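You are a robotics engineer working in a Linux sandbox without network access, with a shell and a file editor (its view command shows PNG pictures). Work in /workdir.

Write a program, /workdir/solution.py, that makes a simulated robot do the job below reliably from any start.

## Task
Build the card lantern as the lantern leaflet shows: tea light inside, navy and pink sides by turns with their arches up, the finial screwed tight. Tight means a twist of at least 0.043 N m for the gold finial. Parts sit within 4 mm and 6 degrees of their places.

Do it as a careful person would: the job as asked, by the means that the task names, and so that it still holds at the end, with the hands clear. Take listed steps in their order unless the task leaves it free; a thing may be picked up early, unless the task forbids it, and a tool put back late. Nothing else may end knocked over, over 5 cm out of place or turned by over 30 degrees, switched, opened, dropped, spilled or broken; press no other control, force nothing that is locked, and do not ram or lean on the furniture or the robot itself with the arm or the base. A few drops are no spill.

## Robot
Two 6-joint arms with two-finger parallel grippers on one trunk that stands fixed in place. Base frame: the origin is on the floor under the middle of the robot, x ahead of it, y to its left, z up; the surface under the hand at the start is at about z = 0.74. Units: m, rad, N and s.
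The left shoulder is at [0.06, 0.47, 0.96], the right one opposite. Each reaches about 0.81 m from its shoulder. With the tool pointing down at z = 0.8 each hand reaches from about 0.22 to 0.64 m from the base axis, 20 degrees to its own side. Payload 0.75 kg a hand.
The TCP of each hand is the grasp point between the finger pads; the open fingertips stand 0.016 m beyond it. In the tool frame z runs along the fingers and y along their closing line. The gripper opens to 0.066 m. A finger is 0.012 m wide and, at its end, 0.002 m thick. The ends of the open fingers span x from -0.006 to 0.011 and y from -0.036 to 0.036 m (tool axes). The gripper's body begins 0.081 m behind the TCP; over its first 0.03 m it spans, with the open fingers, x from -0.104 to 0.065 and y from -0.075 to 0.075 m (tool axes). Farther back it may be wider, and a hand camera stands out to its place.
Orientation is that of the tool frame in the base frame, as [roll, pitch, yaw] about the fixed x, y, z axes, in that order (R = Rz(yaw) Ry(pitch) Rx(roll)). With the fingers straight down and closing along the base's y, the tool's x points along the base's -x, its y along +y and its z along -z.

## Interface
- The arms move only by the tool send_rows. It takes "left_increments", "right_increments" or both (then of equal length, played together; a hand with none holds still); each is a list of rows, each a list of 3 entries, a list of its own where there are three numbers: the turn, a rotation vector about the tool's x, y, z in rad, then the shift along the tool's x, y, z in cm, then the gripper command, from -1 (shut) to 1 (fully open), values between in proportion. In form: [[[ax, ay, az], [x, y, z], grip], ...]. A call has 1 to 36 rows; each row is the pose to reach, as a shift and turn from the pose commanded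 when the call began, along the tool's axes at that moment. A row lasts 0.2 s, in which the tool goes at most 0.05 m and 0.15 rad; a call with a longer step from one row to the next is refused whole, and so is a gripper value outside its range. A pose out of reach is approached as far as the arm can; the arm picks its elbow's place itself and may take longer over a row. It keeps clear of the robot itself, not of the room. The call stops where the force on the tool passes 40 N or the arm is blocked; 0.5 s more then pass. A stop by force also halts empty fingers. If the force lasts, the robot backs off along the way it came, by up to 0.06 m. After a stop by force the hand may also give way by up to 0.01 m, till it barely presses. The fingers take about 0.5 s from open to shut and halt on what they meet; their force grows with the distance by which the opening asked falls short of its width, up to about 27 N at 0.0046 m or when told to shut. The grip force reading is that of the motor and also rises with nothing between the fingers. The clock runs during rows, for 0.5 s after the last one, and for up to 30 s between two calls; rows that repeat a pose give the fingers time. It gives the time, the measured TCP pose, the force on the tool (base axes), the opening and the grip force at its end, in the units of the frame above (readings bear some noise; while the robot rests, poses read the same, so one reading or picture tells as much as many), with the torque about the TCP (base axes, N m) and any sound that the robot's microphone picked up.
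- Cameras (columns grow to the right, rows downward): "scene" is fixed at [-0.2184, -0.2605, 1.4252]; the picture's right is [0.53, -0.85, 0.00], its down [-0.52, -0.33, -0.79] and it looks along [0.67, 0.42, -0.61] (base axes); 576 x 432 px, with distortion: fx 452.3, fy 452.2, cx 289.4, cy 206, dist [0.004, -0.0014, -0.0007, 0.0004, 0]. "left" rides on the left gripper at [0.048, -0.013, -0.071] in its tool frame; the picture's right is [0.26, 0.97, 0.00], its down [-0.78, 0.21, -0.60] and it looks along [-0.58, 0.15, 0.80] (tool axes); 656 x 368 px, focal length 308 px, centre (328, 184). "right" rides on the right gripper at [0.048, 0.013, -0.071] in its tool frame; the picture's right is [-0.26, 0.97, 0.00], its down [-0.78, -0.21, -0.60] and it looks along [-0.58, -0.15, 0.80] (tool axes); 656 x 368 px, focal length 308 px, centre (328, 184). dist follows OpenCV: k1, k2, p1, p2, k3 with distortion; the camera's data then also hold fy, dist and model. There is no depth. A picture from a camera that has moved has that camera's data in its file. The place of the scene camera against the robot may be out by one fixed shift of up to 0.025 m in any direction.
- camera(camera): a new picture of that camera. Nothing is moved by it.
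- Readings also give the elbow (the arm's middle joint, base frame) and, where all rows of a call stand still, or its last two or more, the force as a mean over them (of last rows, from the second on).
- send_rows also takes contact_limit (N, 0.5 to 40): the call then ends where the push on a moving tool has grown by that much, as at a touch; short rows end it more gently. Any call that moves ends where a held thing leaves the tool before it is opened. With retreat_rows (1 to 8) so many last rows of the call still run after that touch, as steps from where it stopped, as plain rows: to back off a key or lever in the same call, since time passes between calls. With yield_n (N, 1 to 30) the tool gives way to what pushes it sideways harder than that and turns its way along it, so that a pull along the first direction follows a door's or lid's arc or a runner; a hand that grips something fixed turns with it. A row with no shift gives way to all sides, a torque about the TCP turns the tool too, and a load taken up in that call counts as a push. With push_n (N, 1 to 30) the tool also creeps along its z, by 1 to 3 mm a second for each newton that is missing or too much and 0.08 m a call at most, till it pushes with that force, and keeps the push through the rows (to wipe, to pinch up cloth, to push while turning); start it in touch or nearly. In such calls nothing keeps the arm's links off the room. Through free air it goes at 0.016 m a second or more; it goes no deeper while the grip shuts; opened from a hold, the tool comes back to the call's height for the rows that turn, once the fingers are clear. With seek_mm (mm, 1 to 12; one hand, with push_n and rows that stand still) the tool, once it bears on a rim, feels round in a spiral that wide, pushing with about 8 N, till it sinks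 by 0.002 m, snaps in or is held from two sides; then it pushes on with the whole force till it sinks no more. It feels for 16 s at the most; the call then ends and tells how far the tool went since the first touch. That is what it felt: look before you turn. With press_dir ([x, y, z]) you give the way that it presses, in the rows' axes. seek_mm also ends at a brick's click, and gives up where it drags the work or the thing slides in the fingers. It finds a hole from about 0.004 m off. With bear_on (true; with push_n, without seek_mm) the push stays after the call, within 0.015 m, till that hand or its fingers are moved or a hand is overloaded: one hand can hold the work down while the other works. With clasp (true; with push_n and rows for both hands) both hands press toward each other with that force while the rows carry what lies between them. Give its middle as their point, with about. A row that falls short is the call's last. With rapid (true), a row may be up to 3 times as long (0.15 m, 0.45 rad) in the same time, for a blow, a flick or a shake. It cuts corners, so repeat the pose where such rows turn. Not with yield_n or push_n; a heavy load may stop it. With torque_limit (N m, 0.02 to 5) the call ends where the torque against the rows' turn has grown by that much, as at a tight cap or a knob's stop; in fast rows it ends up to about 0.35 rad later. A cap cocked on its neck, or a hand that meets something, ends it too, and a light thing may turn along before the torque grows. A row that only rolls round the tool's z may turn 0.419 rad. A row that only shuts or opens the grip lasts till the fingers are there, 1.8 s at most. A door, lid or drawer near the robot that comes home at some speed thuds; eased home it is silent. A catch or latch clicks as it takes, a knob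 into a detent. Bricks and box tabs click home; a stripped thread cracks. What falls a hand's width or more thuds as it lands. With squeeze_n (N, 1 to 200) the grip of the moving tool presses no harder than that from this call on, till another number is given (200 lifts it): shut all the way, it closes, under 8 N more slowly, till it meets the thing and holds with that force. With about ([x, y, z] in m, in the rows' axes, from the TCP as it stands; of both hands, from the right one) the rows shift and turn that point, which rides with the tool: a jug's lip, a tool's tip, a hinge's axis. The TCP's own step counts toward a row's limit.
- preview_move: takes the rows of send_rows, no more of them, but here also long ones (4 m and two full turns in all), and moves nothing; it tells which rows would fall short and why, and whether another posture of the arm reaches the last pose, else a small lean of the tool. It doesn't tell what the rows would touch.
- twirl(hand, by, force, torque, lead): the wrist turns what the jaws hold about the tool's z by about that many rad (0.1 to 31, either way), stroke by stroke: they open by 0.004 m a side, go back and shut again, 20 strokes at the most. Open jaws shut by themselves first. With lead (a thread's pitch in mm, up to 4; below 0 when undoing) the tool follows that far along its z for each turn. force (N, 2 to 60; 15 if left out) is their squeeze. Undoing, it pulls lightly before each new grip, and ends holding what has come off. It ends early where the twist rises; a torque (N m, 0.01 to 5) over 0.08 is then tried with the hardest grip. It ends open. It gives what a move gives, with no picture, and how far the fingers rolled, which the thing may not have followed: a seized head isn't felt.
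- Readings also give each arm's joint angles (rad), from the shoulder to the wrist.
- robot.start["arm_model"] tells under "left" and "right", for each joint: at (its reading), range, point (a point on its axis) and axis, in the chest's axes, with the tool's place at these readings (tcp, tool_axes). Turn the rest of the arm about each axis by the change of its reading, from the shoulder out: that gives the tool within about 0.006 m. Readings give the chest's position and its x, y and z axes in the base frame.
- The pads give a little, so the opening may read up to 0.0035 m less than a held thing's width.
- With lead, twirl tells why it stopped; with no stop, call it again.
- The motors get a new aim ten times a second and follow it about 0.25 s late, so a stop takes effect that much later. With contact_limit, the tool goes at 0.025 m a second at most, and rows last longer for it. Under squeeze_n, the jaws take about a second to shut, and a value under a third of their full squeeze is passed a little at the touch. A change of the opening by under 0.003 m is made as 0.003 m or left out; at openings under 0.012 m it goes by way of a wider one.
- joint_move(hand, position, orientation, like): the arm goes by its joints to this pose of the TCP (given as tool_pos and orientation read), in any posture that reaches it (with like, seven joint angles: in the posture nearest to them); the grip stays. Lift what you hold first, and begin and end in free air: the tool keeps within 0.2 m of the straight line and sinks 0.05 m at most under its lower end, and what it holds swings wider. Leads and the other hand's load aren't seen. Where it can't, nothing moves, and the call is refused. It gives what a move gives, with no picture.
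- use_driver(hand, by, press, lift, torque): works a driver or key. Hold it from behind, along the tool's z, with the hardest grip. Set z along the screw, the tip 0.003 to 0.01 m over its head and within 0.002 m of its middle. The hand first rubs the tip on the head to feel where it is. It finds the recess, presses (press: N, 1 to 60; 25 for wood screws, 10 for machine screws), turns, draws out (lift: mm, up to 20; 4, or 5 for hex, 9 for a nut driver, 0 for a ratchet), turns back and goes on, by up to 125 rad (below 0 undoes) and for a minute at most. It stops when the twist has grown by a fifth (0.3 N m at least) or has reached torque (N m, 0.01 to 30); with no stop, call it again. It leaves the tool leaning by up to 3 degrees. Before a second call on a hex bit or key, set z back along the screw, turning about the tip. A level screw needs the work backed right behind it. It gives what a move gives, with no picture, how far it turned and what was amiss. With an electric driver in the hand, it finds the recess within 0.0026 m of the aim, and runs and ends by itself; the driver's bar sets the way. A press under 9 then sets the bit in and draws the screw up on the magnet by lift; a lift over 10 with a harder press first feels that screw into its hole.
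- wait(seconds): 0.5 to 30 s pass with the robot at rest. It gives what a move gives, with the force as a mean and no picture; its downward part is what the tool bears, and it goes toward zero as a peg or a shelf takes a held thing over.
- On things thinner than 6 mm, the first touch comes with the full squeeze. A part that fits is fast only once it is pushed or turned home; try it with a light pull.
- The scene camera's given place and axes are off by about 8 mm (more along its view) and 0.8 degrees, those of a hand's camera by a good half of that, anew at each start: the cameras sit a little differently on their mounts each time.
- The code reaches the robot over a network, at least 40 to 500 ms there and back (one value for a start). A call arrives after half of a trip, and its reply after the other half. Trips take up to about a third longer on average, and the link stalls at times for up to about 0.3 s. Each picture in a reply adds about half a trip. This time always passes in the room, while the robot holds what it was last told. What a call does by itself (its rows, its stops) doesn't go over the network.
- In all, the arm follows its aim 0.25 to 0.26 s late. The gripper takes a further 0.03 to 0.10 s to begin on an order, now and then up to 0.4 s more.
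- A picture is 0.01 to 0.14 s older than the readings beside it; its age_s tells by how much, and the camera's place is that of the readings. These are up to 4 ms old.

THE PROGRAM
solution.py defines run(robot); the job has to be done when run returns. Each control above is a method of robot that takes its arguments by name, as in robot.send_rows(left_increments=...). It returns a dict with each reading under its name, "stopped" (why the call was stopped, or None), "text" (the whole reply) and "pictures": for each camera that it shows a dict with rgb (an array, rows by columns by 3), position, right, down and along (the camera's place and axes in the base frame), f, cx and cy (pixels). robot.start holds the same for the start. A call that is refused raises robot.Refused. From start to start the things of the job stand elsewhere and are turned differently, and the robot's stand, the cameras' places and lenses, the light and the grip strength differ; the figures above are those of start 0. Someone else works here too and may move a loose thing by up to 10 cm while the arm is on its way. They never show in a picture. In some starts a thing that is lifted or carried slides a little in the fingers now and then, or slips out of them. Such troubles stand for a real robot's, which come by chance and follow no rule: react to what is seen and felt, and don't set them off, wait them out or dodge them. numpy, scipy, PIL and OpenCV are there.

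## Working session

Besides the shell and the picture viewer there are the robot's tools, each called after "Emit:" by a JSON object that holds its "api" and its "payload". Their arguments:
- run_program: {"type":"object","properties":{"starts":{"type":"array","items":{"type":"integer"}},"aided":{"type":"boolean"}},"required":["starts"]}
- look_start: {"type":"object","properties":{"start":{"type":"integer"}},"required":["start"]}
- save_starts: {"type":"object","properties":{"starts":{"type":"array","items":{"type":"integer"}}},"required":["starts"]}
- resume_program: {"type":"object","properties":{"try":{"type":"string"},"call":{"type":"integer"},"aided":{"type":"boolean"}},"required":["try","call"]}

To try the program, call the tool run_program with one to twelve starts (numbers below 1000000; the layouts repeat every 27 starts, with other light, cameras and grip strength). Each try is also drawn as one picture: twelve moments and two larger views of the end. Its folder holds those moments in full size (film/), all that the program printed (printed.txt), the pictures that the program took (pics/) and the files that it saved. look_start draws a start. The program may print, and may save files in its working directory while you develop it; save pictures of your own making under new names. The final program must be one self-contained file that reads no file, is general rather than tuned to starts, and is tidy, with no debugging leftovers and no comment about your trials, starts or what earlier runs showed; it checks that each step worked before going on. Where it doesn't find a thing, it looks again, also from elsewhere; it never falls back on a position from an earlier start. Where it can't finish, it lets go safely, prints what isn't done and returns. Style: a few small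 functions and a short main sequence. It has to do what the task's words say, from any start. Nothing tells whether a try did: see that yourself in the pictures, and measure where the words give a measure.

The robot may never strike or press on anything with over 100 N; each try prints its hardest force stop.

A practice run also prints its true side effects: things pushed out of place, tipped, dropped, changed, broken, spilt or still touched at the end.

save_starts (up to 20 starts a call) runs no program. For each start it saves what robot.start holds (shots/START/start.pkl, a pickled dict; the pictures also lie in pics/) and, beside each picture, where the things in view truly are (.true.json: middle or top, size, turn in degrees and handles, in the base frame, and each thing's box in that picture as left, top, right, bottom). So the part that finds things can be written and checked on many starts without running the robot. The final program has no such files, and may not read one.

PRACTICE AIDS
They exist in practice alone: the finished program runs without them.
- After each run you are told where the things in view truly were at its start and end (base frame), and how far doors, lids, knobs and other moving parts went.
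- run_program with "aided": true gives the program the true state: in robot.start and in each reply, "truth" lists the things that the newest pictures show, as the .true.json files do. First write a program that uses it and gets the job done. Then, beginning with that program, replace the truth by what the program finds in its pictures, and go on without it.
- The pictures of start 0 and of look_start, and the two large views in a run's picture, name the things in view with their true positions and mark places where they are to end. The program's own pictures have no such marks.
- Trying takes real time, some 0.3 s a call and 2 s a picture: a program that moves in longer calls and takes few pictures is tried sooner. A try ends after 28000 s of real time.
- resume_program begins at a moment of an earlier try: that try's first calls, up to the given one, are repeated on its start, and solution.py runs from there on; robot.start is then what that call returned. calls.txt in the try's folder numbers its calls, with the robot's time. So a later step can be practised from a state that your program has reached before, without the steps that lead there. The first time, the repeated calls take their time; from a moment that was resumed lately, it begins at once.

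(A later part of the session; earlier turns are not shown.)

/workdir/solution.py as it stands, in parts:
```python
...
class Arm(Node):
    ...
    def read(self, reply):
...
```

Emit:
{"api": "run_program", "payload": {"starts": [300,301,302,303,304,305,306,307,308,309,310,311]}}

```text
start 300: the program ran to its end; ended at 1291 s after 596 calls; force stops 0; side effects: none; picture: runs/053_start300/film.png
truly, at the start (base frame, m): grooved post middle [0.518, 0.171, 0.81], turned -60.0 degrees; grooved post middle [0.518, 0.223, 0.81], turned -60.0 degrees; grooved post middle [0.518, 0.275, 0.81], turned -60.0 degrees; grooved post middle [0.576, 0.171, 0.81], turned -60.0 degrees; grooved post middle [0.576, 0.223, 0.81], turned -60.0 degrees; grooved post middle [0.576, 0.275, 0.81], turned -60.0 degrees; navy star side middle [0.514, -0.12, 0.8], turned -90.0 degrees; pink flower side middle [0.514, -0.196, 0.8], turned -90.0 degrees; navy star side middle [0.514, -0.272, 0.8], turned -90.0 degrees; pink flower side middle [0.58, -0.12, 0.8], turned -90.0 degrees; navy star side middle [0.58, -0.196, 0.8], turned -90.0 degrees; pink flower side middle [0.58, -0.272, 0.8], turned -90.0 degrees; battery tea light middle [0.365, 0.052, 0.768], turned -90.0 degrees; crown ring middle [0.385, 0.215, 0.762], turned -90.0 degrees; lantern roof middle [0.325, -0.18, 0.78], turned 115.0 degrees; gold finial middle [0.41, -0.054, 0.761], turned -142.0 degrees
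truly, at the end (base frame, m): grooved post middle [0.504, -0.036, 0.814], turned -98.0 degrees; grooved post middle [0.518, 0.067, 0.814], turned -158.0 degrees; grooved post middle [0.469, 0.047, 0.814], turned -98.0 degrees; grooved post middle [0.461, -0.005, 0.814], turned -38.0 degrees; navy star side middle [0.465, 0.02, 0.818], turned -98.0 degrees; pink flower side middle [0.493, 0.056, 0.818], turned -158.0 degrees; pink flower side middle [0.483, -0.022, 0.818], turned -38.0 degrees; crown ring middle [0.51, 0.014, 0.871], turned 142.0 degrees; lantern roof middle [0.51, 0.014, 0.899], turned 140.0 degrees; gold finial middle [0.51, 0.014, 0.932], turned -162.0 degrees
The lantern is built.

start 301: the program ran to its end; ended at 1262 s after 503 calls; force stops 0; side effects: none; picture: runs/053_start301/film.png
truly, at the start (base frame, m): grooved post middle [0.518, 0.121, 0.81], turned -60.0 degrees; grooved post middle [0.518, 0.173, 0.81], turned -60.0 degrees; grooved post middle [0.518, 0.225, 0.81], turned -60.0 degrees; grooved post middle [0.576, 0.121, 0.81], turned -60.0 degrees; grooved post middle [0.576, 0.173, 0.81], turned -60.0 degrees; grooved post middle [0.576, 0.225, 0.81], turned -60.0 degrees; navy star side middle [0.514, -0.17, 0.8], turned -90.0 degrees; pink flower side middle [0.514, -0.246, 0.8], turned -90.0 degrees; navy star side middle [0.514, -0.322, 0.8], turned -90.0 degrees; pink flower side middle [0.58, -0.17, 0.8], turned -90.0 degrees; navy star side middle [0.58, -0.246, 0.8], turned -90.0 degrees; pink flower side middle [0.58, -0.322, 0.8], turned -90.0 degrees; battery tea light middle [0.381, 0.016, 0.768], turned 146.0 degrees; crown ring middle [0.385, 0.165, 0.762], turned -90.0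 degrees; lantern roof middle [0.393, -0.253, 0.78], turned -95.0 degrees; gold finial middle [0.365, -0.082, 0.761], turned -90.0 degrees
truly, at the end (base frame, m): grooved post middle [0.463, -0.059, 0.814], turned -155.0 degrees; grooved post middle [0.555, -0.013, 0.814], turned -95.0 degrees; grooved post middle [0.464, -0.008, 0.814], turned 25.0 degrees; grooved post middle [0.511, 0.016, 0.814], turned -35.0 degrees; navy star side middle [0.463, -0.033, 0.818], turned -95.0 degrees; pink flower side middle [0.489, 0.004, 0.818], turned -155.0 degrees; pink flower side middle [0.482, -0.074, 0.818], turned 145.0 degrees; navy star side middle [0.534, 0.0, 0.818], turned -35.0 degrees; crown ring middle [0.508, -0.037, 0.871], turned -95.0 degrees; lantern roof middle [0.508, -0.037, 0.899], turned -157.0 degrees; gold finial middle [0.508, -0.037, 0.932], turned -99.0 degrees; lantern project board middle [0.457, -0.04, 0.754], turned -90.0 degrees; lantern plinth middle [0.508, -0.037, 0.759], turned -94.0 degrees
The lantern is built.

start 302: the program ran to its end; ended at 1222 s after 556 calls; force stops 0; side effects: none; picture: runs/053_start302/film.png
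truly, at the start (base frame, m): grooved post middle [0.518, 0.171, 0.81], turned -60.0 degrees; grooved post middle [0.518, 0.223, 0.81], turned -60.0 degrees; grooved post middle [0.518, 0.275, 0.81], turned -60.0 degrees; grooved post middle [0.576, 0.171, 0.81], turned -60.0 degrees; grooved post middle [0.576, 0.223, 0.81], turned -60.0 degrees; grooved post middle [0.576, 0.275, 0.81], turned -60.0 degrees; navy star side middle [0.514, -0.12, 0.8], turned -90.0 degrees; pink flower side middle [0.514, -0.196, 0.8], turned -90.0 degrees; navy star side middle [0.514, -0.272, 0.8], turned -90.0 degrees; pink flower side middle [0.58, -0.12, 0.8], turned -90.0 degrees; navy star side middle [0.58, -0.196, 0.8], turned -90.0 degrees; pink flower side middle [0.58, -0.272, 0.8], turned -90.0 degrees; battery tea light middle [0.378, 0.062, 0.768], turned -155.0 degrees; crown ring middle [0.385, 0.215, 0.762], turned -90.0 degrees; lantern roof middle [0.325, -0.145, 0.78], turned 108.0 degrees; gold finial middle [0.365, -0.032, 0.761], turned -90.0 degrees
truly, at the end (base frame, m): grooved post middle [0.515, 0.063, 0.814], turned -160.0 degrees; grooved post middle [0.465, 0.046, 0.814], turned -100.0 degrees; grooved post middle [0.455, -0.006, 0.814], turned -41.0 degrees; navy star side middle [0.46, 0.019, 0.818], turned -100.0 degrees; pink flower side middle [0.489, 0.054, 0.818], turned -160.0 degrees; pink flower side middle [0.476, -0.023, 0.818], turned -40.0 degrees; lantern roof middle [0.505, 0.011, 0.899], turned 138.0 degrees; gold finial middle [0.505, 0.011, 0.932], turned -104.0 degrees
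The lantern is built.

start 303: the program ran to its end; ended at 1126 s after 524 calls; force stops 0; side effects: none; picture: runs/053_start303/film.png
truly, at the start (base frame, m): grooved post middle [0.518, 0.122, 0.81], turned -60.0 degrees; grooved post middle [0.518, 0.174, 0.81], turned -60.0 degrees; grooved post middle [0.518, 0.226, 0.81], turned -60.0 degrees; grooved post middle [0.576, 0.122, 0.81], turned -60.0 degrees; grooved post middle [0.576, 0.174, 0.81], turned -60.0 degrees; grooved post middle [0.576, 0.226, 0.81], turned -60.0 degrees; navy star side middle [0.514, -0.17, 0.8], turned -90.0 degrees; pink flower side middle [0.514, -0.246, 0.8], turned -90.0 degrees; navy star side middle [0.514, -0.322, 0.8], turned -90.0 degrees; pink flower side middle [0.58, -0.17, 0.8], turned -90.0 degrees; navy star side middle [0.58, -0.246, 0.8], turned -90.0 degrees; pink flower side middle [0.58, -0.322, 0.8], turned -90.0 degrees; battery tea light middle [0.365, 0.002, 0.768], turned -90.0 degrees; crown ring middle [0.385, 0.165, 0.762], turned -90.0 degrees; lantern roof middle [0.367, -0.264, 0.78], turned -22.0 degrees; gold finial middle [0.407, -0.06, 0.761], turned 28.0 degrees
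truly, at the end (base frame, m): grooved post middle [0.557, -0.01, 0.814], turned -98.0 degrees; grooved post middle [0.502, -0.082, 0.814], turned -98.0 degrees; grooved post middle [0.466, -0.001, 0.814], turned 22.0 degrees; grooved post middle [0.514, 0.021, 0.814], turned -38.0 degrees; grooved post middle [0.459, -0.051, 0.814], turned -38.0 degrees; navy star side middle [0.464, -0.026, 0.818], turned -98.0 degrees; pink flower side middle [0.492, 0.01, 0.818], turned -158.0 degrees; pink flower side middle [0.481, -0.068, 0.818], turned 142.0 degrees; navy star side middle [0.536, 0.004, 0.818], turned -38.0 degrees; crown ring middle [0.508, -0.032, 0.871], turned -38.0 degrees; lantern roof middle [0.508, -0.032, 0.899], turned 20.0 degrees; gold finial middle [0.508, -0.032, 0.932], turned 126.0 degrees
The lantern is built.

start 304: the program ran to its end; ended at 1378 s after 591 calls; force stops 0; side effects: none; picture: runs/053_start304/film.png
truly, at the start (base frame, m): grooved post middle [0.518, 0.172, 0.81], turned -60.0 degrees; grooved post middle [0.518, 0.224, 0.81], turned -60.0 degrees; grooved post middle [0.518, 0.276, 0.81], turned -60.0 degrees; grooved post middle [0.576, 0.172, 0.81], turned -60.0 degrees; grooved post middle [0.576, 0.224, 0.81], turned -60.0 degrees; grooved post middle [0.576, 0.276, 0.81], turned -60.0 degrees; navy star side middle [0.514, -0.12, 0.8], turned -90.0 degrees; pink flower side middle [0.514, -0.196, 0.8], turned -90.0 degrees; navy star side middle [0.514, -0.272, 0.8], turned -90.0 degrees; pink flower side middle [0.58, -0.12, 0.8], turned -90.0 degrees; navy star side middle [0.58, -0.196, 0.8], turned -90.0 degrees; pink flower side middle [0.58, -0.272, 0.8], turned -90.0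 degrees; battery tea light middle [0.389, 0.026, 0.768], turned 17.0 degrees; crown ring middle [0.385, 0.215, 0.762], turned -90.0 degrees; lantern roof middle [0.43, -0.202, 0.78], turned 93.0 degrees; gold finial middle [0.397, -0.039, 0.761], turned -115.0 degrees
truly, at the end (base frame, m): grooved post middle [0.549, -0.018, 0.814], turned -157.0 degrees; grooved post middle [0.554, 0.035, 0.814], turned -97.0 degrees; grooved post middle [0.5, -0.038, 0.814], turned -97.0 degrees; grooved post middle [0.513, 0.065, 0.814], turned -157.0 degrees; grooved post middle [0.464, 0.045, 0.814], turned -97.0 degrees; grooved post middle [0.457, -0.007, 0.814], turned -37.0 degrees; navy star side middle [0.461, 0.018, 0.818], turned -97.0 degrees; pink flower side middle [0.488, 0.054, 0.818], turned -157.0 degrees; navy star side middle [0.524, -0.029, 0.818], turned -157.0 degrees; pink flower side middle [0.479, -0.024, 0.818], turned -37.0 degrees; navy star side middle [0.533, 0.049, 0.818], turned -37.0 degrees; crown ring middle [0.506, 0.013, 0.871], turned 143.0 degrees; lantern roof middle [0.506, 0.013, 0.899], turned 21.0 degrees; gold finial middle [0.506, 0.013, 0.932], turned -132.0 degrees
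Once more, since the finial does not take the thread.
The lantern is built.

start 305: the program ran to its end; ended at 1084 s after 542 calls; force stops 0; side effects: none; picture: runs/053_start305/film.png
truly, at the start (base frame, m): grooved post middle [0.518, 0.121, 0.81], turned -60.0 degrees; grooved post middle [0.518, 0.173, 0.81], turned -60.0 degrees; grooved post middle [0.518, 0.225, 0.81], turned -60.0 degrees; grooved post middle [0.576, 0.121, 0.81], turned -60.0 degrees; grooved post middle [0.576, 0.173, 0.81], turned -60.0 degrees; grooved post middle [0.576, 0.225, 0.81], turned -60.0 degrees; navy star side middle [0.514, -0.17, 0.8], turned -90.0 degrees; pink flower side middle [0.514, -0.246, 0.8], turned -90.0 degrees; navy star side middle [0.514, -0.322, 0.8], turned -90.0 degrees; pink flower side middle [0.58, -0.17, 0.8], turned -90.0 degrees; navy star side middle [0.58, -0.246, 0.8], turned -90.0 degrees; pink flower side middle [0.58, -0.322, 0.8], turned -90.0 degrees; battery tea light middle [0.365, 0.002, 0.768], turned -90.0 degrees; crown ring middle [0.385, 0.165, 0.762], turned -90.0 degrees; lantern roof middle [0.405, -0.264, 0.78], turned 38.0 degrees; gold finial middle [0.384, -0.063, 0.761], turned 77.0 degrees
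truly, at the end (base frame, m): grooved post middle [0.551, -0.015, 0.814], turned -97.0 degrees; grooved post middle [0.462, -0.005, 0.814], turned -97.0 degrees; grooved post middle [0.508, 0.015, 0.814], turned -36.0 degrees; grooved post middle [0.455, -0.057, 0.814], turned -37.0 degrees; navy star side middle [0.459, -0.033, 0.818], turned -97.0 degrees; pink flower side middle [0.486, 0.004, 0.818], turned -157.0 degrees; pink flower side middle [0.477, -0.074, 0.818], turned 143.0 degrees; navy star side middle [0.53, -0.001, 0.818], turned -37.0 degrees; crown ring middle [0.503, -0.038, 0.871], turned -37.0 degrees; lantern roof middle [0.503, -0.038, 0.899], turned -39.0 degrees; gold finial middle [0.503, -0.038, 0.932], turned 81.0 degrees; lantern plinth middle [0.503, -0.037, 0.759], turned -97.0 degrees; lantern project board middle [0.457, -0.04, 0.754], turned -90.0 degrees
The lantern is built.

start 306: the program ran to its end; ended at 1304 s after 537 calls; force stops 0; side effects: none; picture: runs/053_start306/film.png
truly, at the start (base frame, m): grooved post middle [0.518, 0.221, 0.81], turned -60.0 degrees; grooved post middle [0.518, 0.273, 0.81], turned -60.0 degrees; grooved post middle [0.518, 0.325, 0.81], turned -60.0 degrees; grooved post middle [0.576, 0.221, 0.81], turned -60.0 degrees; grooved post middle [0.576, 0.273, 0.81], turned -60.0 degrees; grooved post middle [0.576, 0.325, 0.81], turned -60.0 degrees; navy star side middle [0.514, -0.07, 0.8], turned -90.0 degrees; pink flower side middle [0.514, -0.146, 0.8], turned -90.0 degrees; navy star side middle [0.514, -0.222, 0.8], turned -90.0 degrees; pink flower side middle [0.58, -0.07, 0.8], turned -90.0 degrees; navy star side middle [0.58, -0.146, 0.8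], turned -90.0 degrees; pink flower side middle [0.58, -0.222, 0.8], turned -90.0 degrees; battery tea light middle [0.395, 0.1, 0.768], turned -53.0 degrees; crown ring middle [0.385, 0.265, 0.762], turned -90.0 degrees; lantern roof middle [0.385, -0.145, 0.78], turned -90.0 degrees; gold finial middle [0.389, 0.042, 0.761], turned 35.0 degrees
truly, at the end (base frame, m): grooved post middle [0.557, 0.081, 0.814], turned -99.0 degrees; grooved post middle [0.468, 0.095, 0.814], turned -99.0 degrees; grooved post middle [0.459, 0.043, 0.814], turned -39.0 degrees; navy star side middle [0.464, 0.068, 0.818], turned -99.0 degrees; pink flower side middle [0.492, 0.103, 0.818], turned -159.0 degrees; pink flower side middle [0.48, 0.026, 0.818], turned -39.0 degrees; navy star side middle [0.537, 0.096, 0.818], turned -39.0 degrees; crown ring middle [0.508, 0.061, 0.871], turned 141.0 degrees; lantern roof middle [0.508, 0.061, 0.899], turned -42.0 degrees; gold finial middle [0.508, 0.061, 0.932], turned 48.0 degrees; lantern project board middle [0.457, 0.06, 0.754], turned -90.0 degrees; lantern plinth middle [0.508, 0.061, 0.759], turned -98.0 degrees
The lantern is built.

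start 307: the program ran to its end; ended at 1273 s after 584 calls; force stops 0; side effects: none; picture: runs/053_start307/film.png
truly, at the start (base frame, m): grooved post middle [0.518, 0.171, 0.81], turned -60.0 degrees; grooved post middle [0.518, 0.223, 0.81], turned -60.0 degrees; grooved post middle [0.518, 0.275, 0.81], turned -60.0 degrees; grooved post middle [0.576, 0.171, 0.81], turned -60.0 degrees; grooved post middle [0.576, 0.223, 0.81], turned -60.0 degrees; grooved post middle [0.576, 0.275, 0.81], turned -60.0 degrees; navy star side middle [0.514, -0.12, 0.8], turned -90.0 degrees; pink flower side middle [0.514, -0.196, 0.8], turned -90.0 degrees; navy star side middle [0.514, -0.272, 0.8], turned -90.0 degrees; pink flower side middle [0.58, -0.12, 0.8], turned -90.0 degrees; navy star side middle [0.58, -0.196, 0.8], turned -90.0 degrees; pink flower side middle [0.58, -0.272, 0.8], turned -90.0 degrees; battery tea light middle [0.365, 0.052, 0.768], turned -90.0 degrees; crown ring middle [0.385, 0.215, 0.762], turned -90.0 degrees; lantern roof middle [0.37, -0.218, 0.78], turned 6.0 degrees; gold finial middle [0.413, -0.032, 0.761], turned 5.0 degrees
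truly, at the end (base frame, m): grooved post middle [0.458, -0.006, 0.814], turned -153.0 degrees; grooved post middle [0.508, 0.069, 0.814], turned -153.0 degrees; grooved post middle [0.46, 0.047, 0.814], turned -93.0 degrees; grooved post middle [0.55, 0.042, 0.814], turned -93.0 degrees; navy star side middle [0.458, 0.02, 0.818], turned -94.0 degrees; pink flower side middle [0.483, 0.057, 0.818], turned -154.0 degrees; pink flower side middle [0.478, -0.02, 0.818], turned -33.0 degrees; navy star side middle [0.528, 0.054, 0.818], turned -33.0 degrees; crown ring middle [0.503, 0.017, 0.871], turned 146.0 degrees; lantern roof middle [0.503, 0.017, 0.899], turned 25.0 degrees; gold finial middle [0.503, 0.017, 0.932], turned 89.0 degrees; lantern project board middle [0.457, 0.01, 0.754], turned -90.0 degrees
Once more, since the crown ring does not go home.
The lantern is built.

start 308: the program ran to its end; ended at 1213 s after 531 calls; force stops 0; side effects: none; picture: runs/053_start308/film.png
truly, at the start (base frame, m): grooved post middle [0.518, 0.171, 0.81], turned -60.0 degrees; grooved post middle [0.518, 0.223, 0.81], turned -60.0 degrees; grooved post middle [0.518, 0.275, 0.81], turned -60.0 degrees; grooved post middle [0.576, 0.171, 0.81], turned -60.0 degrees; grooved post middle [0.576, 0.223, 0.81], turned -60.0 degrees; grooved post middle [0.576, 0.275, 0.81], turned -60.0 degrees; navy star side middle [0.514, -0.12, 0.8], turned -90.0 degrees; pink flower side middle [0.514, -0.196, 0.8], turned -90.0 degrees; navy star side middle [0.514, -0.272, 0.8], turned -90.0 degrees; pink flower side middle [0.58, -0.12, 0.8], turned -90.0 degrees; navy star side middle [0.58, -0.196, 0.8], turned -90.0 degrees; pink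 flower side middle [0.58, -0.272, 0.8], turned -90.0 degrees; battery tea light middle [0.388, 0.056, 0.768], turned 38.0 degrees; crown ring middle [0.385, 0.215, 0.762], turned -90.0 degrees; lantern roof middle [0.393, -0.234, 0.78], turned 93.0 degrees; gold finial middle [0.365, -0.032, 0.761], turned -90.0 degrees
truly, at the end (base frame, m): grooved post middle [0.46, -0.006, 0.814], turned -157.0 degrees; grooved post middle [0.501, -0.036, 0.814], turned -97.0 degrees; grooved post middle [0.514, 0.066, 0.814], turned -157.0 degrees; grooved post middle [0.465, 0.046, 0.814], turned -97.0 degrees; navy star side middle [0.462, 0.019, 0.818], turned -97.0 degrees; pink flower side middle [0.489, 0.055, 0.818], turned -157.0 degrees; navy star side middle [0.524, -0.027, 0.818], turned -157.0 degrees; pink flower side middle [0.479, -0.022, 0.818], turned -37.0 degrees; crown ring middle [0.506, 0.014, 0.871], turned 143.0 degrees; lantern roof middle [0.506, 0.014, 0.899], turned 21.0 degrees; gold finial middle [0.506, 0.014, 0.932], turned -70.0 degrees; lantern project board middle [0.457, 0.01, 0.754], turned -90.0 degrees
The lantern is built.

start 309: the program ran to its end; ended at 1401 s after 616 calls; force stops 0; side effects: none; picture: runs/053_start309/film.png
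truly, at the start (base frame, m): grooved post middle [0.518, 0.171, 0.81], turned -60.0 degrees; grooved post middle [0.518, 0.223, 0.81], turned -60.0 degrees; grooved post middle [0.518, 0.275, 0.81], turned -60.0 degrees; grooved post middle [0.576, 0.171, 0.81], turned -60.0 degrees; grooved post middle [0.576, 0.223, 0.81], turned -60.0 degrees; grooved post middle [0.576, 0.275, 0.81], turned -60.0 degrees; navy star side middle [0.514, -0.12, 0.8], turned -90.0 degrees; pink flower side middle [0.514, -0.196, 0.8], turned -90.0 degrees; navy star side middle [0.514, -0.272, 0.8], turned -90.0 degrees; pink flower side middle [0.58, -0.12, 0.8], turned -90.0 degrees; navy star side middle [0.58, -0.196, 0.8], turned -90.0 degrees; pink flower side middle [0.58, -0.272, 0.8], turned -90.0 degrees; battery tea light middle [0.365, 0.052, 0.768], turned -90.0 degrees; crown ring middle [0.385, 0.215, 0.762], turned -90.0 degrees; lantern roof middle [0.369, -0.24, 0.78], turned -177.0 degrees; gold finial middle [0.406, -0.006, 0.761], turned -172.0 degrees
truly, at the end (base frame, m): grooved post middle [0.558, 0.035, 0.814], turned -100.0 degrees; grooved post middle [0.502, -0.036, 0.814], turned -99.0 degrees; grooved post middle [0.462, -0.004, 0.814], turned -159.0 degrees; grooved post middle [0.519, 0.066, 0.814], turned -159.0 degrees; grooved post middle [0.467, 0.046, 0.814], turned 21.0 degrees; navy star side middle [0.465, 0.021, 0.818], turned -99.0 degrees; pink flower side middle [0.493, 0.056, 0.818], turned -159.0 degrees; pink flower side middle [0.481, -0.021, 0.818], turned -39.0 degrees; navy star side middle [0.538, 0.049, 0.818], turned -39.0 degrees; crown ring middle [0.509, 0.014, 0.871], turned -39.0 degrees; lantern roof middle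 [0.509, 0.014, 0.899], turned -162.0 degrees; gold finial middle [0.509, 0.014, 0.932], turned -113.0 degrees
The lantern is built.

start 310: the program ran to its end; ended at 1138 s after 503 calls; force stops 0; side effects: none; picture: runs/053_start310/film.png
truly, at the start (base frame, m): grooved post middle [0.518, 0.071, 0.81], turned -60.0 degrees; grooved post middle [0.518, 0.123, 0.81], turned -60.0 degrees; grooved post middle [0.518, 0.175, 0.81], turned -60.0 degrees; grooved post middle [0.576, 0.071, 0.81], turned -60.0 degrees; grooved post middle [0.576, 0.123, 0.81], turned -60.0 degrees; grooved post middle [0.576, 0.175, 0.81], turned -60.0 degrees; navy star side middle [0.514, -0.22, 0.8], turned -90.0 degrees; pink flower side middle [0.514, -0.296, 0.8], turned -90.0 degrees; navy star side middle [0.514, -0.372, 0.8], turned -90.0 degrees; pink flower side middle [0.58, -0.22, 0.8], turned -90.0 degrees; navy star side middle [0.58, -0.296, 0.8], turned -90.0 degrees; pink flower side middle [0.58, -0.372, 0.8], turned -90.0 degrees; battery tea light middle [0.365, -0.048, 0.768], turned -90.0 degrees; crown ring middle [0.385, 0.115, 0.762], turned -90.0 degrees; lantern roof middle [0.332, -0.297, 0.78], turned 145.0 degrees; gold finial middle [0.371, -0.154, 0.761], turned 8.0 degrees
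truly, at the end (base frame, m): grooved post middle [0.499, -0.137, 0.814], turned -98.0 degrees; grooved post middle [0.553, -0.065, 0.814], turned -98.0 degrees; grooved post middle [0.464, -0.054, 0.814], turned -98.0 degrees; grooved post middle [0.511, -0.034, 0.814], turned -38.0 degrees; grooved post middle [0.456, -0.106, 0.814], turned -38.0 degrees; navy star side middle [0.46, -0.08, 0.818], turned -98.0 degrees; pink flower side middle [0.477, -0.122, 0.818], turned 142.0 degrees; navy star side middle [0.533, -0.051, 0.818], turned -38.0 degrees; pink flower side middle [0.488, -0.045, 0.818], turned -158.0 degrees; crown ring middle [0.505, -0.087, 0.871], turned -98.0 degrees; lantern roof middle [0.505, -0.087, 0.899], turned 80.0 degrees; gold finial middle [0.505, -0.087, 0.932], turned 23.0 degrees; lantern project board middle [0.457, -0.09, 0.754], turned -90.0 degrees; lantern plinth middle [0.505, -0.087, 0.759], turned -97.0 degrees
The lantern is built.

start 311: the program ran to its end; ended at 1210 s after 616 calls; force stops 0; side effects: none; picture: runs/053_start311/film.png
truly, at the start (base frame, m): grooved post middle [0.518, 0.171, 0.81], turned -60.0 degrees; grooved post middle [0.518, 0.223, 0.81], turned -60.0 degrees; grooved post middle [0.518, 0.275, 0.81], turned -60.0 degrees; grooved post middle [0.576, 0.171, 0.81], turned -60.0 degrees; grooved post middle [0.576, 0.223, 0.81], turned -60.0 degrees; grooved post middle [0.576, 0.275, 0.81], turned -60.0 degrees; navy star side middle [0.514, -0.12, 0.8], turned -90.0 degrees; pink flower side middle [0.514, -0.196, 0.8], turned -90.0 degrees; navy star side middle [0.514, -0.272, 0.8], turned -90.0 degrees; pink flower side middle [0.58, -0.12, 0.8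], turned -90.0 degrees; navy star side middle [0.58, -0.196, 0.8], turned -90.0 degrees; pink flower side middle [0.58, -0.272, 0.8], turned -90.0 degrees; battery tea light middle [0.365, 0.052, 0.768], turned -90.0 degrees; crown ring middle [0.385, 0.215, 0.762], turned -90.0 degrees; lantern roof middle [0.4, -0.226, 0.78], turned -124.0 degrees; gold finial middle [0.414, -0.051, 0.761], turned 157.0 degrees
truly, at the end (base frame, m): grooved post middle [0.553, 0.037, 0.814], turned -99.0 degrees; grooved post middle [0.497, -0.034, 0.814], turned -99.0 degrees; grooved post middle [0.513, 0.068, 0.814], turned -158.0 degrees; grooved post middle [0.464, 0.05, 0.814], turned -98.0 degrees; grooved post middle [0.455, -0.002, 0.815], turned -39.0 degrees; navy star side middle [0.46, 0.023, 0.818], turned -98.0 degrees; pink flower side middle [0.488, 0.058, 0.818], turned -159.0 degrees; pink flower side middle [0.477, -0.019, 0.818], turned -39.0 degrees; navy star side middle [0.533, 0.052, 0.818], turned -39.0 degrees; crown ring middle [0.504, 0.017, 0.871], turned 141.0 degrees; lantern roof middle [0.504, 0.017, 0.899], turned -101.0 degrees; gold finial middle [0.504, 0.017, 0.932], turned 132.0 degrees; lantern project board middle [0.457, 0.01, 0.754], turned -90.0 degrees
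Once more, since the crown ring does not go home.
The lantern is built.
```

```bash
cd /workdir; cp solution.py dev/final_b.py; for d in runs/053_*; do echo $d $(cat $d/printed.txt | tr '\n' ' '); done; ls runs/053_start306 runs/053_start306/film; python -c "
import cv2;print(cv2.imread('runs/053_start306/film.png').shape)"
```

```text
runs/053_start300 The lantern is built.
runs/053_start301 The lantern is built.
runs/053_start302 The lantern is built.
runs/053_start303 The lantern is built.
runs/053_start304 Once more, since the finial does not take the thread. The lantern is built.
runs/053_start305 The lantern is built.
runs/053_start306 The lantern is built.
runs/053_start307 Once more, since the crown ring does not go home. The lantern is built.
runs/053_start308 The lantern is built.
runs/053_start309 The lantern is built.
runs/053_start310 The lantern is built.
runs/053_start311 Once more, since the crown ring does not go home. The lantern is built.
runs/053_start306:
calls.txt
film
film.png
pics
printed.txt
solution.py

runs/053_start306/film:
00_0s.png
01_41s.png
02_82s.png
03_139s.png
04_209s.png
05_297s.png
06_416s.png
07_589s.png
08_782s.png
09_970s.png
10_1135s.png
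11_1304s.png
(1000, 1280, 3)
```

View /workdir/runs/053_start306/film.png

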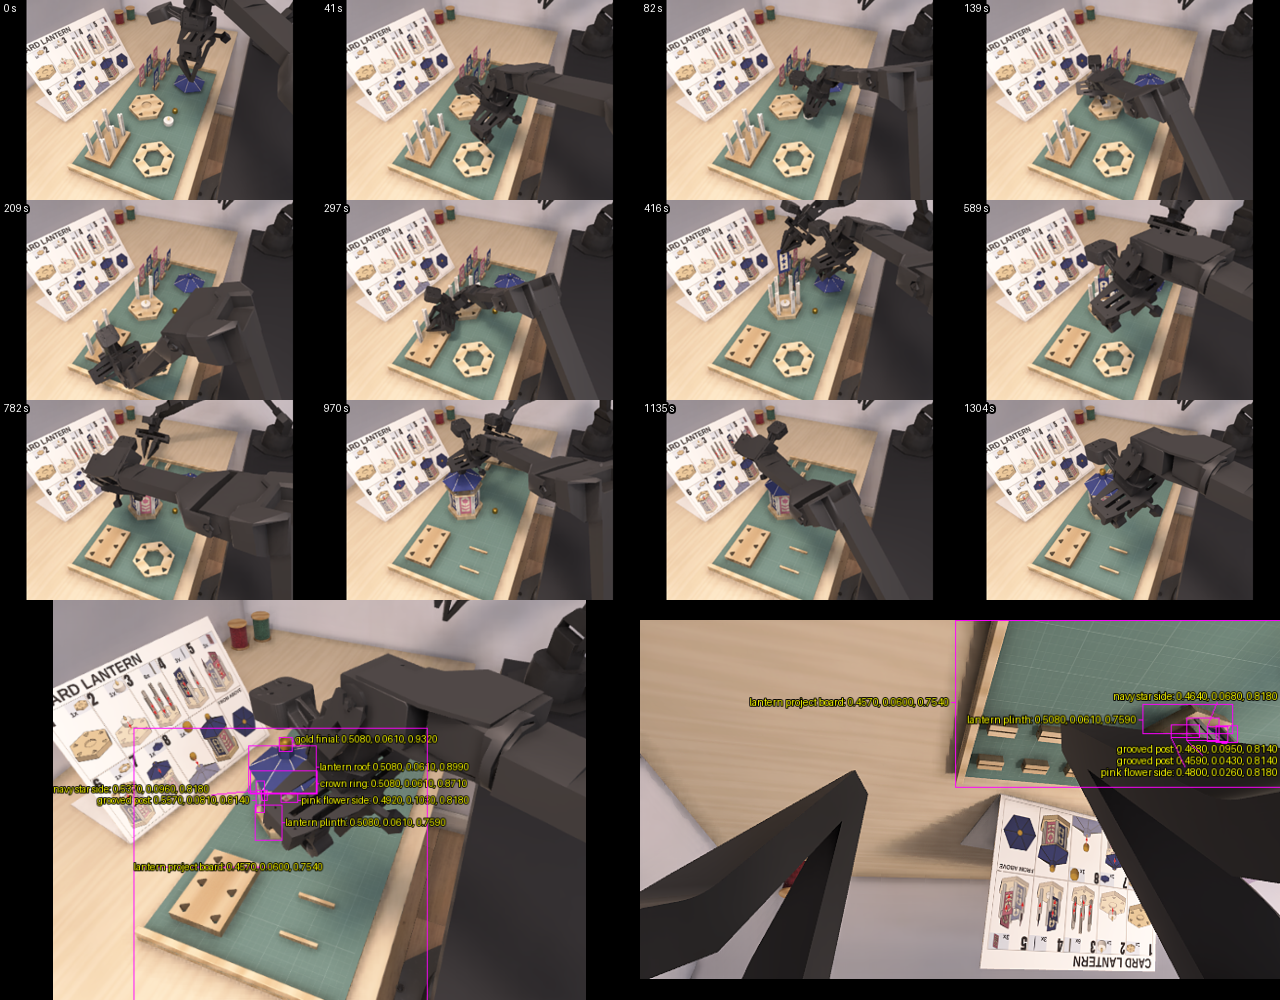

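```bash
cd /workdir; cat > /tmp/lint.py <<'E'
import ast,collections,re
src=open('solution.py').read(); t=ast.parse(src)
loads=collections.Counter(n.id for n in ast.walk(t) if isinstance(n,ast.Name) and isinstance(n.ctx,ast.Load))
attrs=collections.Counter(n.attr for n in ast.walk(t) if isinstance(n,ast.Attribute) and isinstance(n.ctx,ast.Load))
for n in ast.walk(t):
    if isinstance(n,(ast.FunctionDef,ast.ClassDef)) and not n.name.startswith('__') and not loads[n.name] and not attrs[n.name]: print('unused def',n.name)
    if isinstance(n,ast.Attribute) and isinstance(n.ctx,ast.Store) and not attrs[n.attr]: print('unused attr',n.attr)
    if isinstance(n,ast.FunctionDef):
        l={m.id for m in ast.walk(n) if isinstance(m,ast.Name) and isinstance(m.ctx,ast.Load)}
        s={m.id for m in ast.walk(n) if isinstance(m,ast.Name) and isinstance(m.ctx,ast.Store)}|{a.arg for a in n.args.args}
        u=s-l-{'_','self'}
        if u: print('unused in',n.name,u)
for n in t.body:
    if isinstance(n,ast.Assign):
        for m in ast.walk(n):
            if isinstance(m,ast.Name) and isinstance(m.ctx,ast.Store) and not loads[m.id]: print('unused global',m.id)
print(re.findall(r'open\(|pickle|truth|imwrite|imread',src))
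E
python /tmp/lint.py; grep -n "print(" solution.py
```

```text
unused def run
[]
1700:            print(f'Once more, since {why}.')
1729:            print(f'The {arm.side} hand is not clear: {why}.')
1742:        print('The lantern is built.')
1744:        print(f'Stopped, since {why}. Not done: {", ".join(step[0] for step in todo)}.')
```

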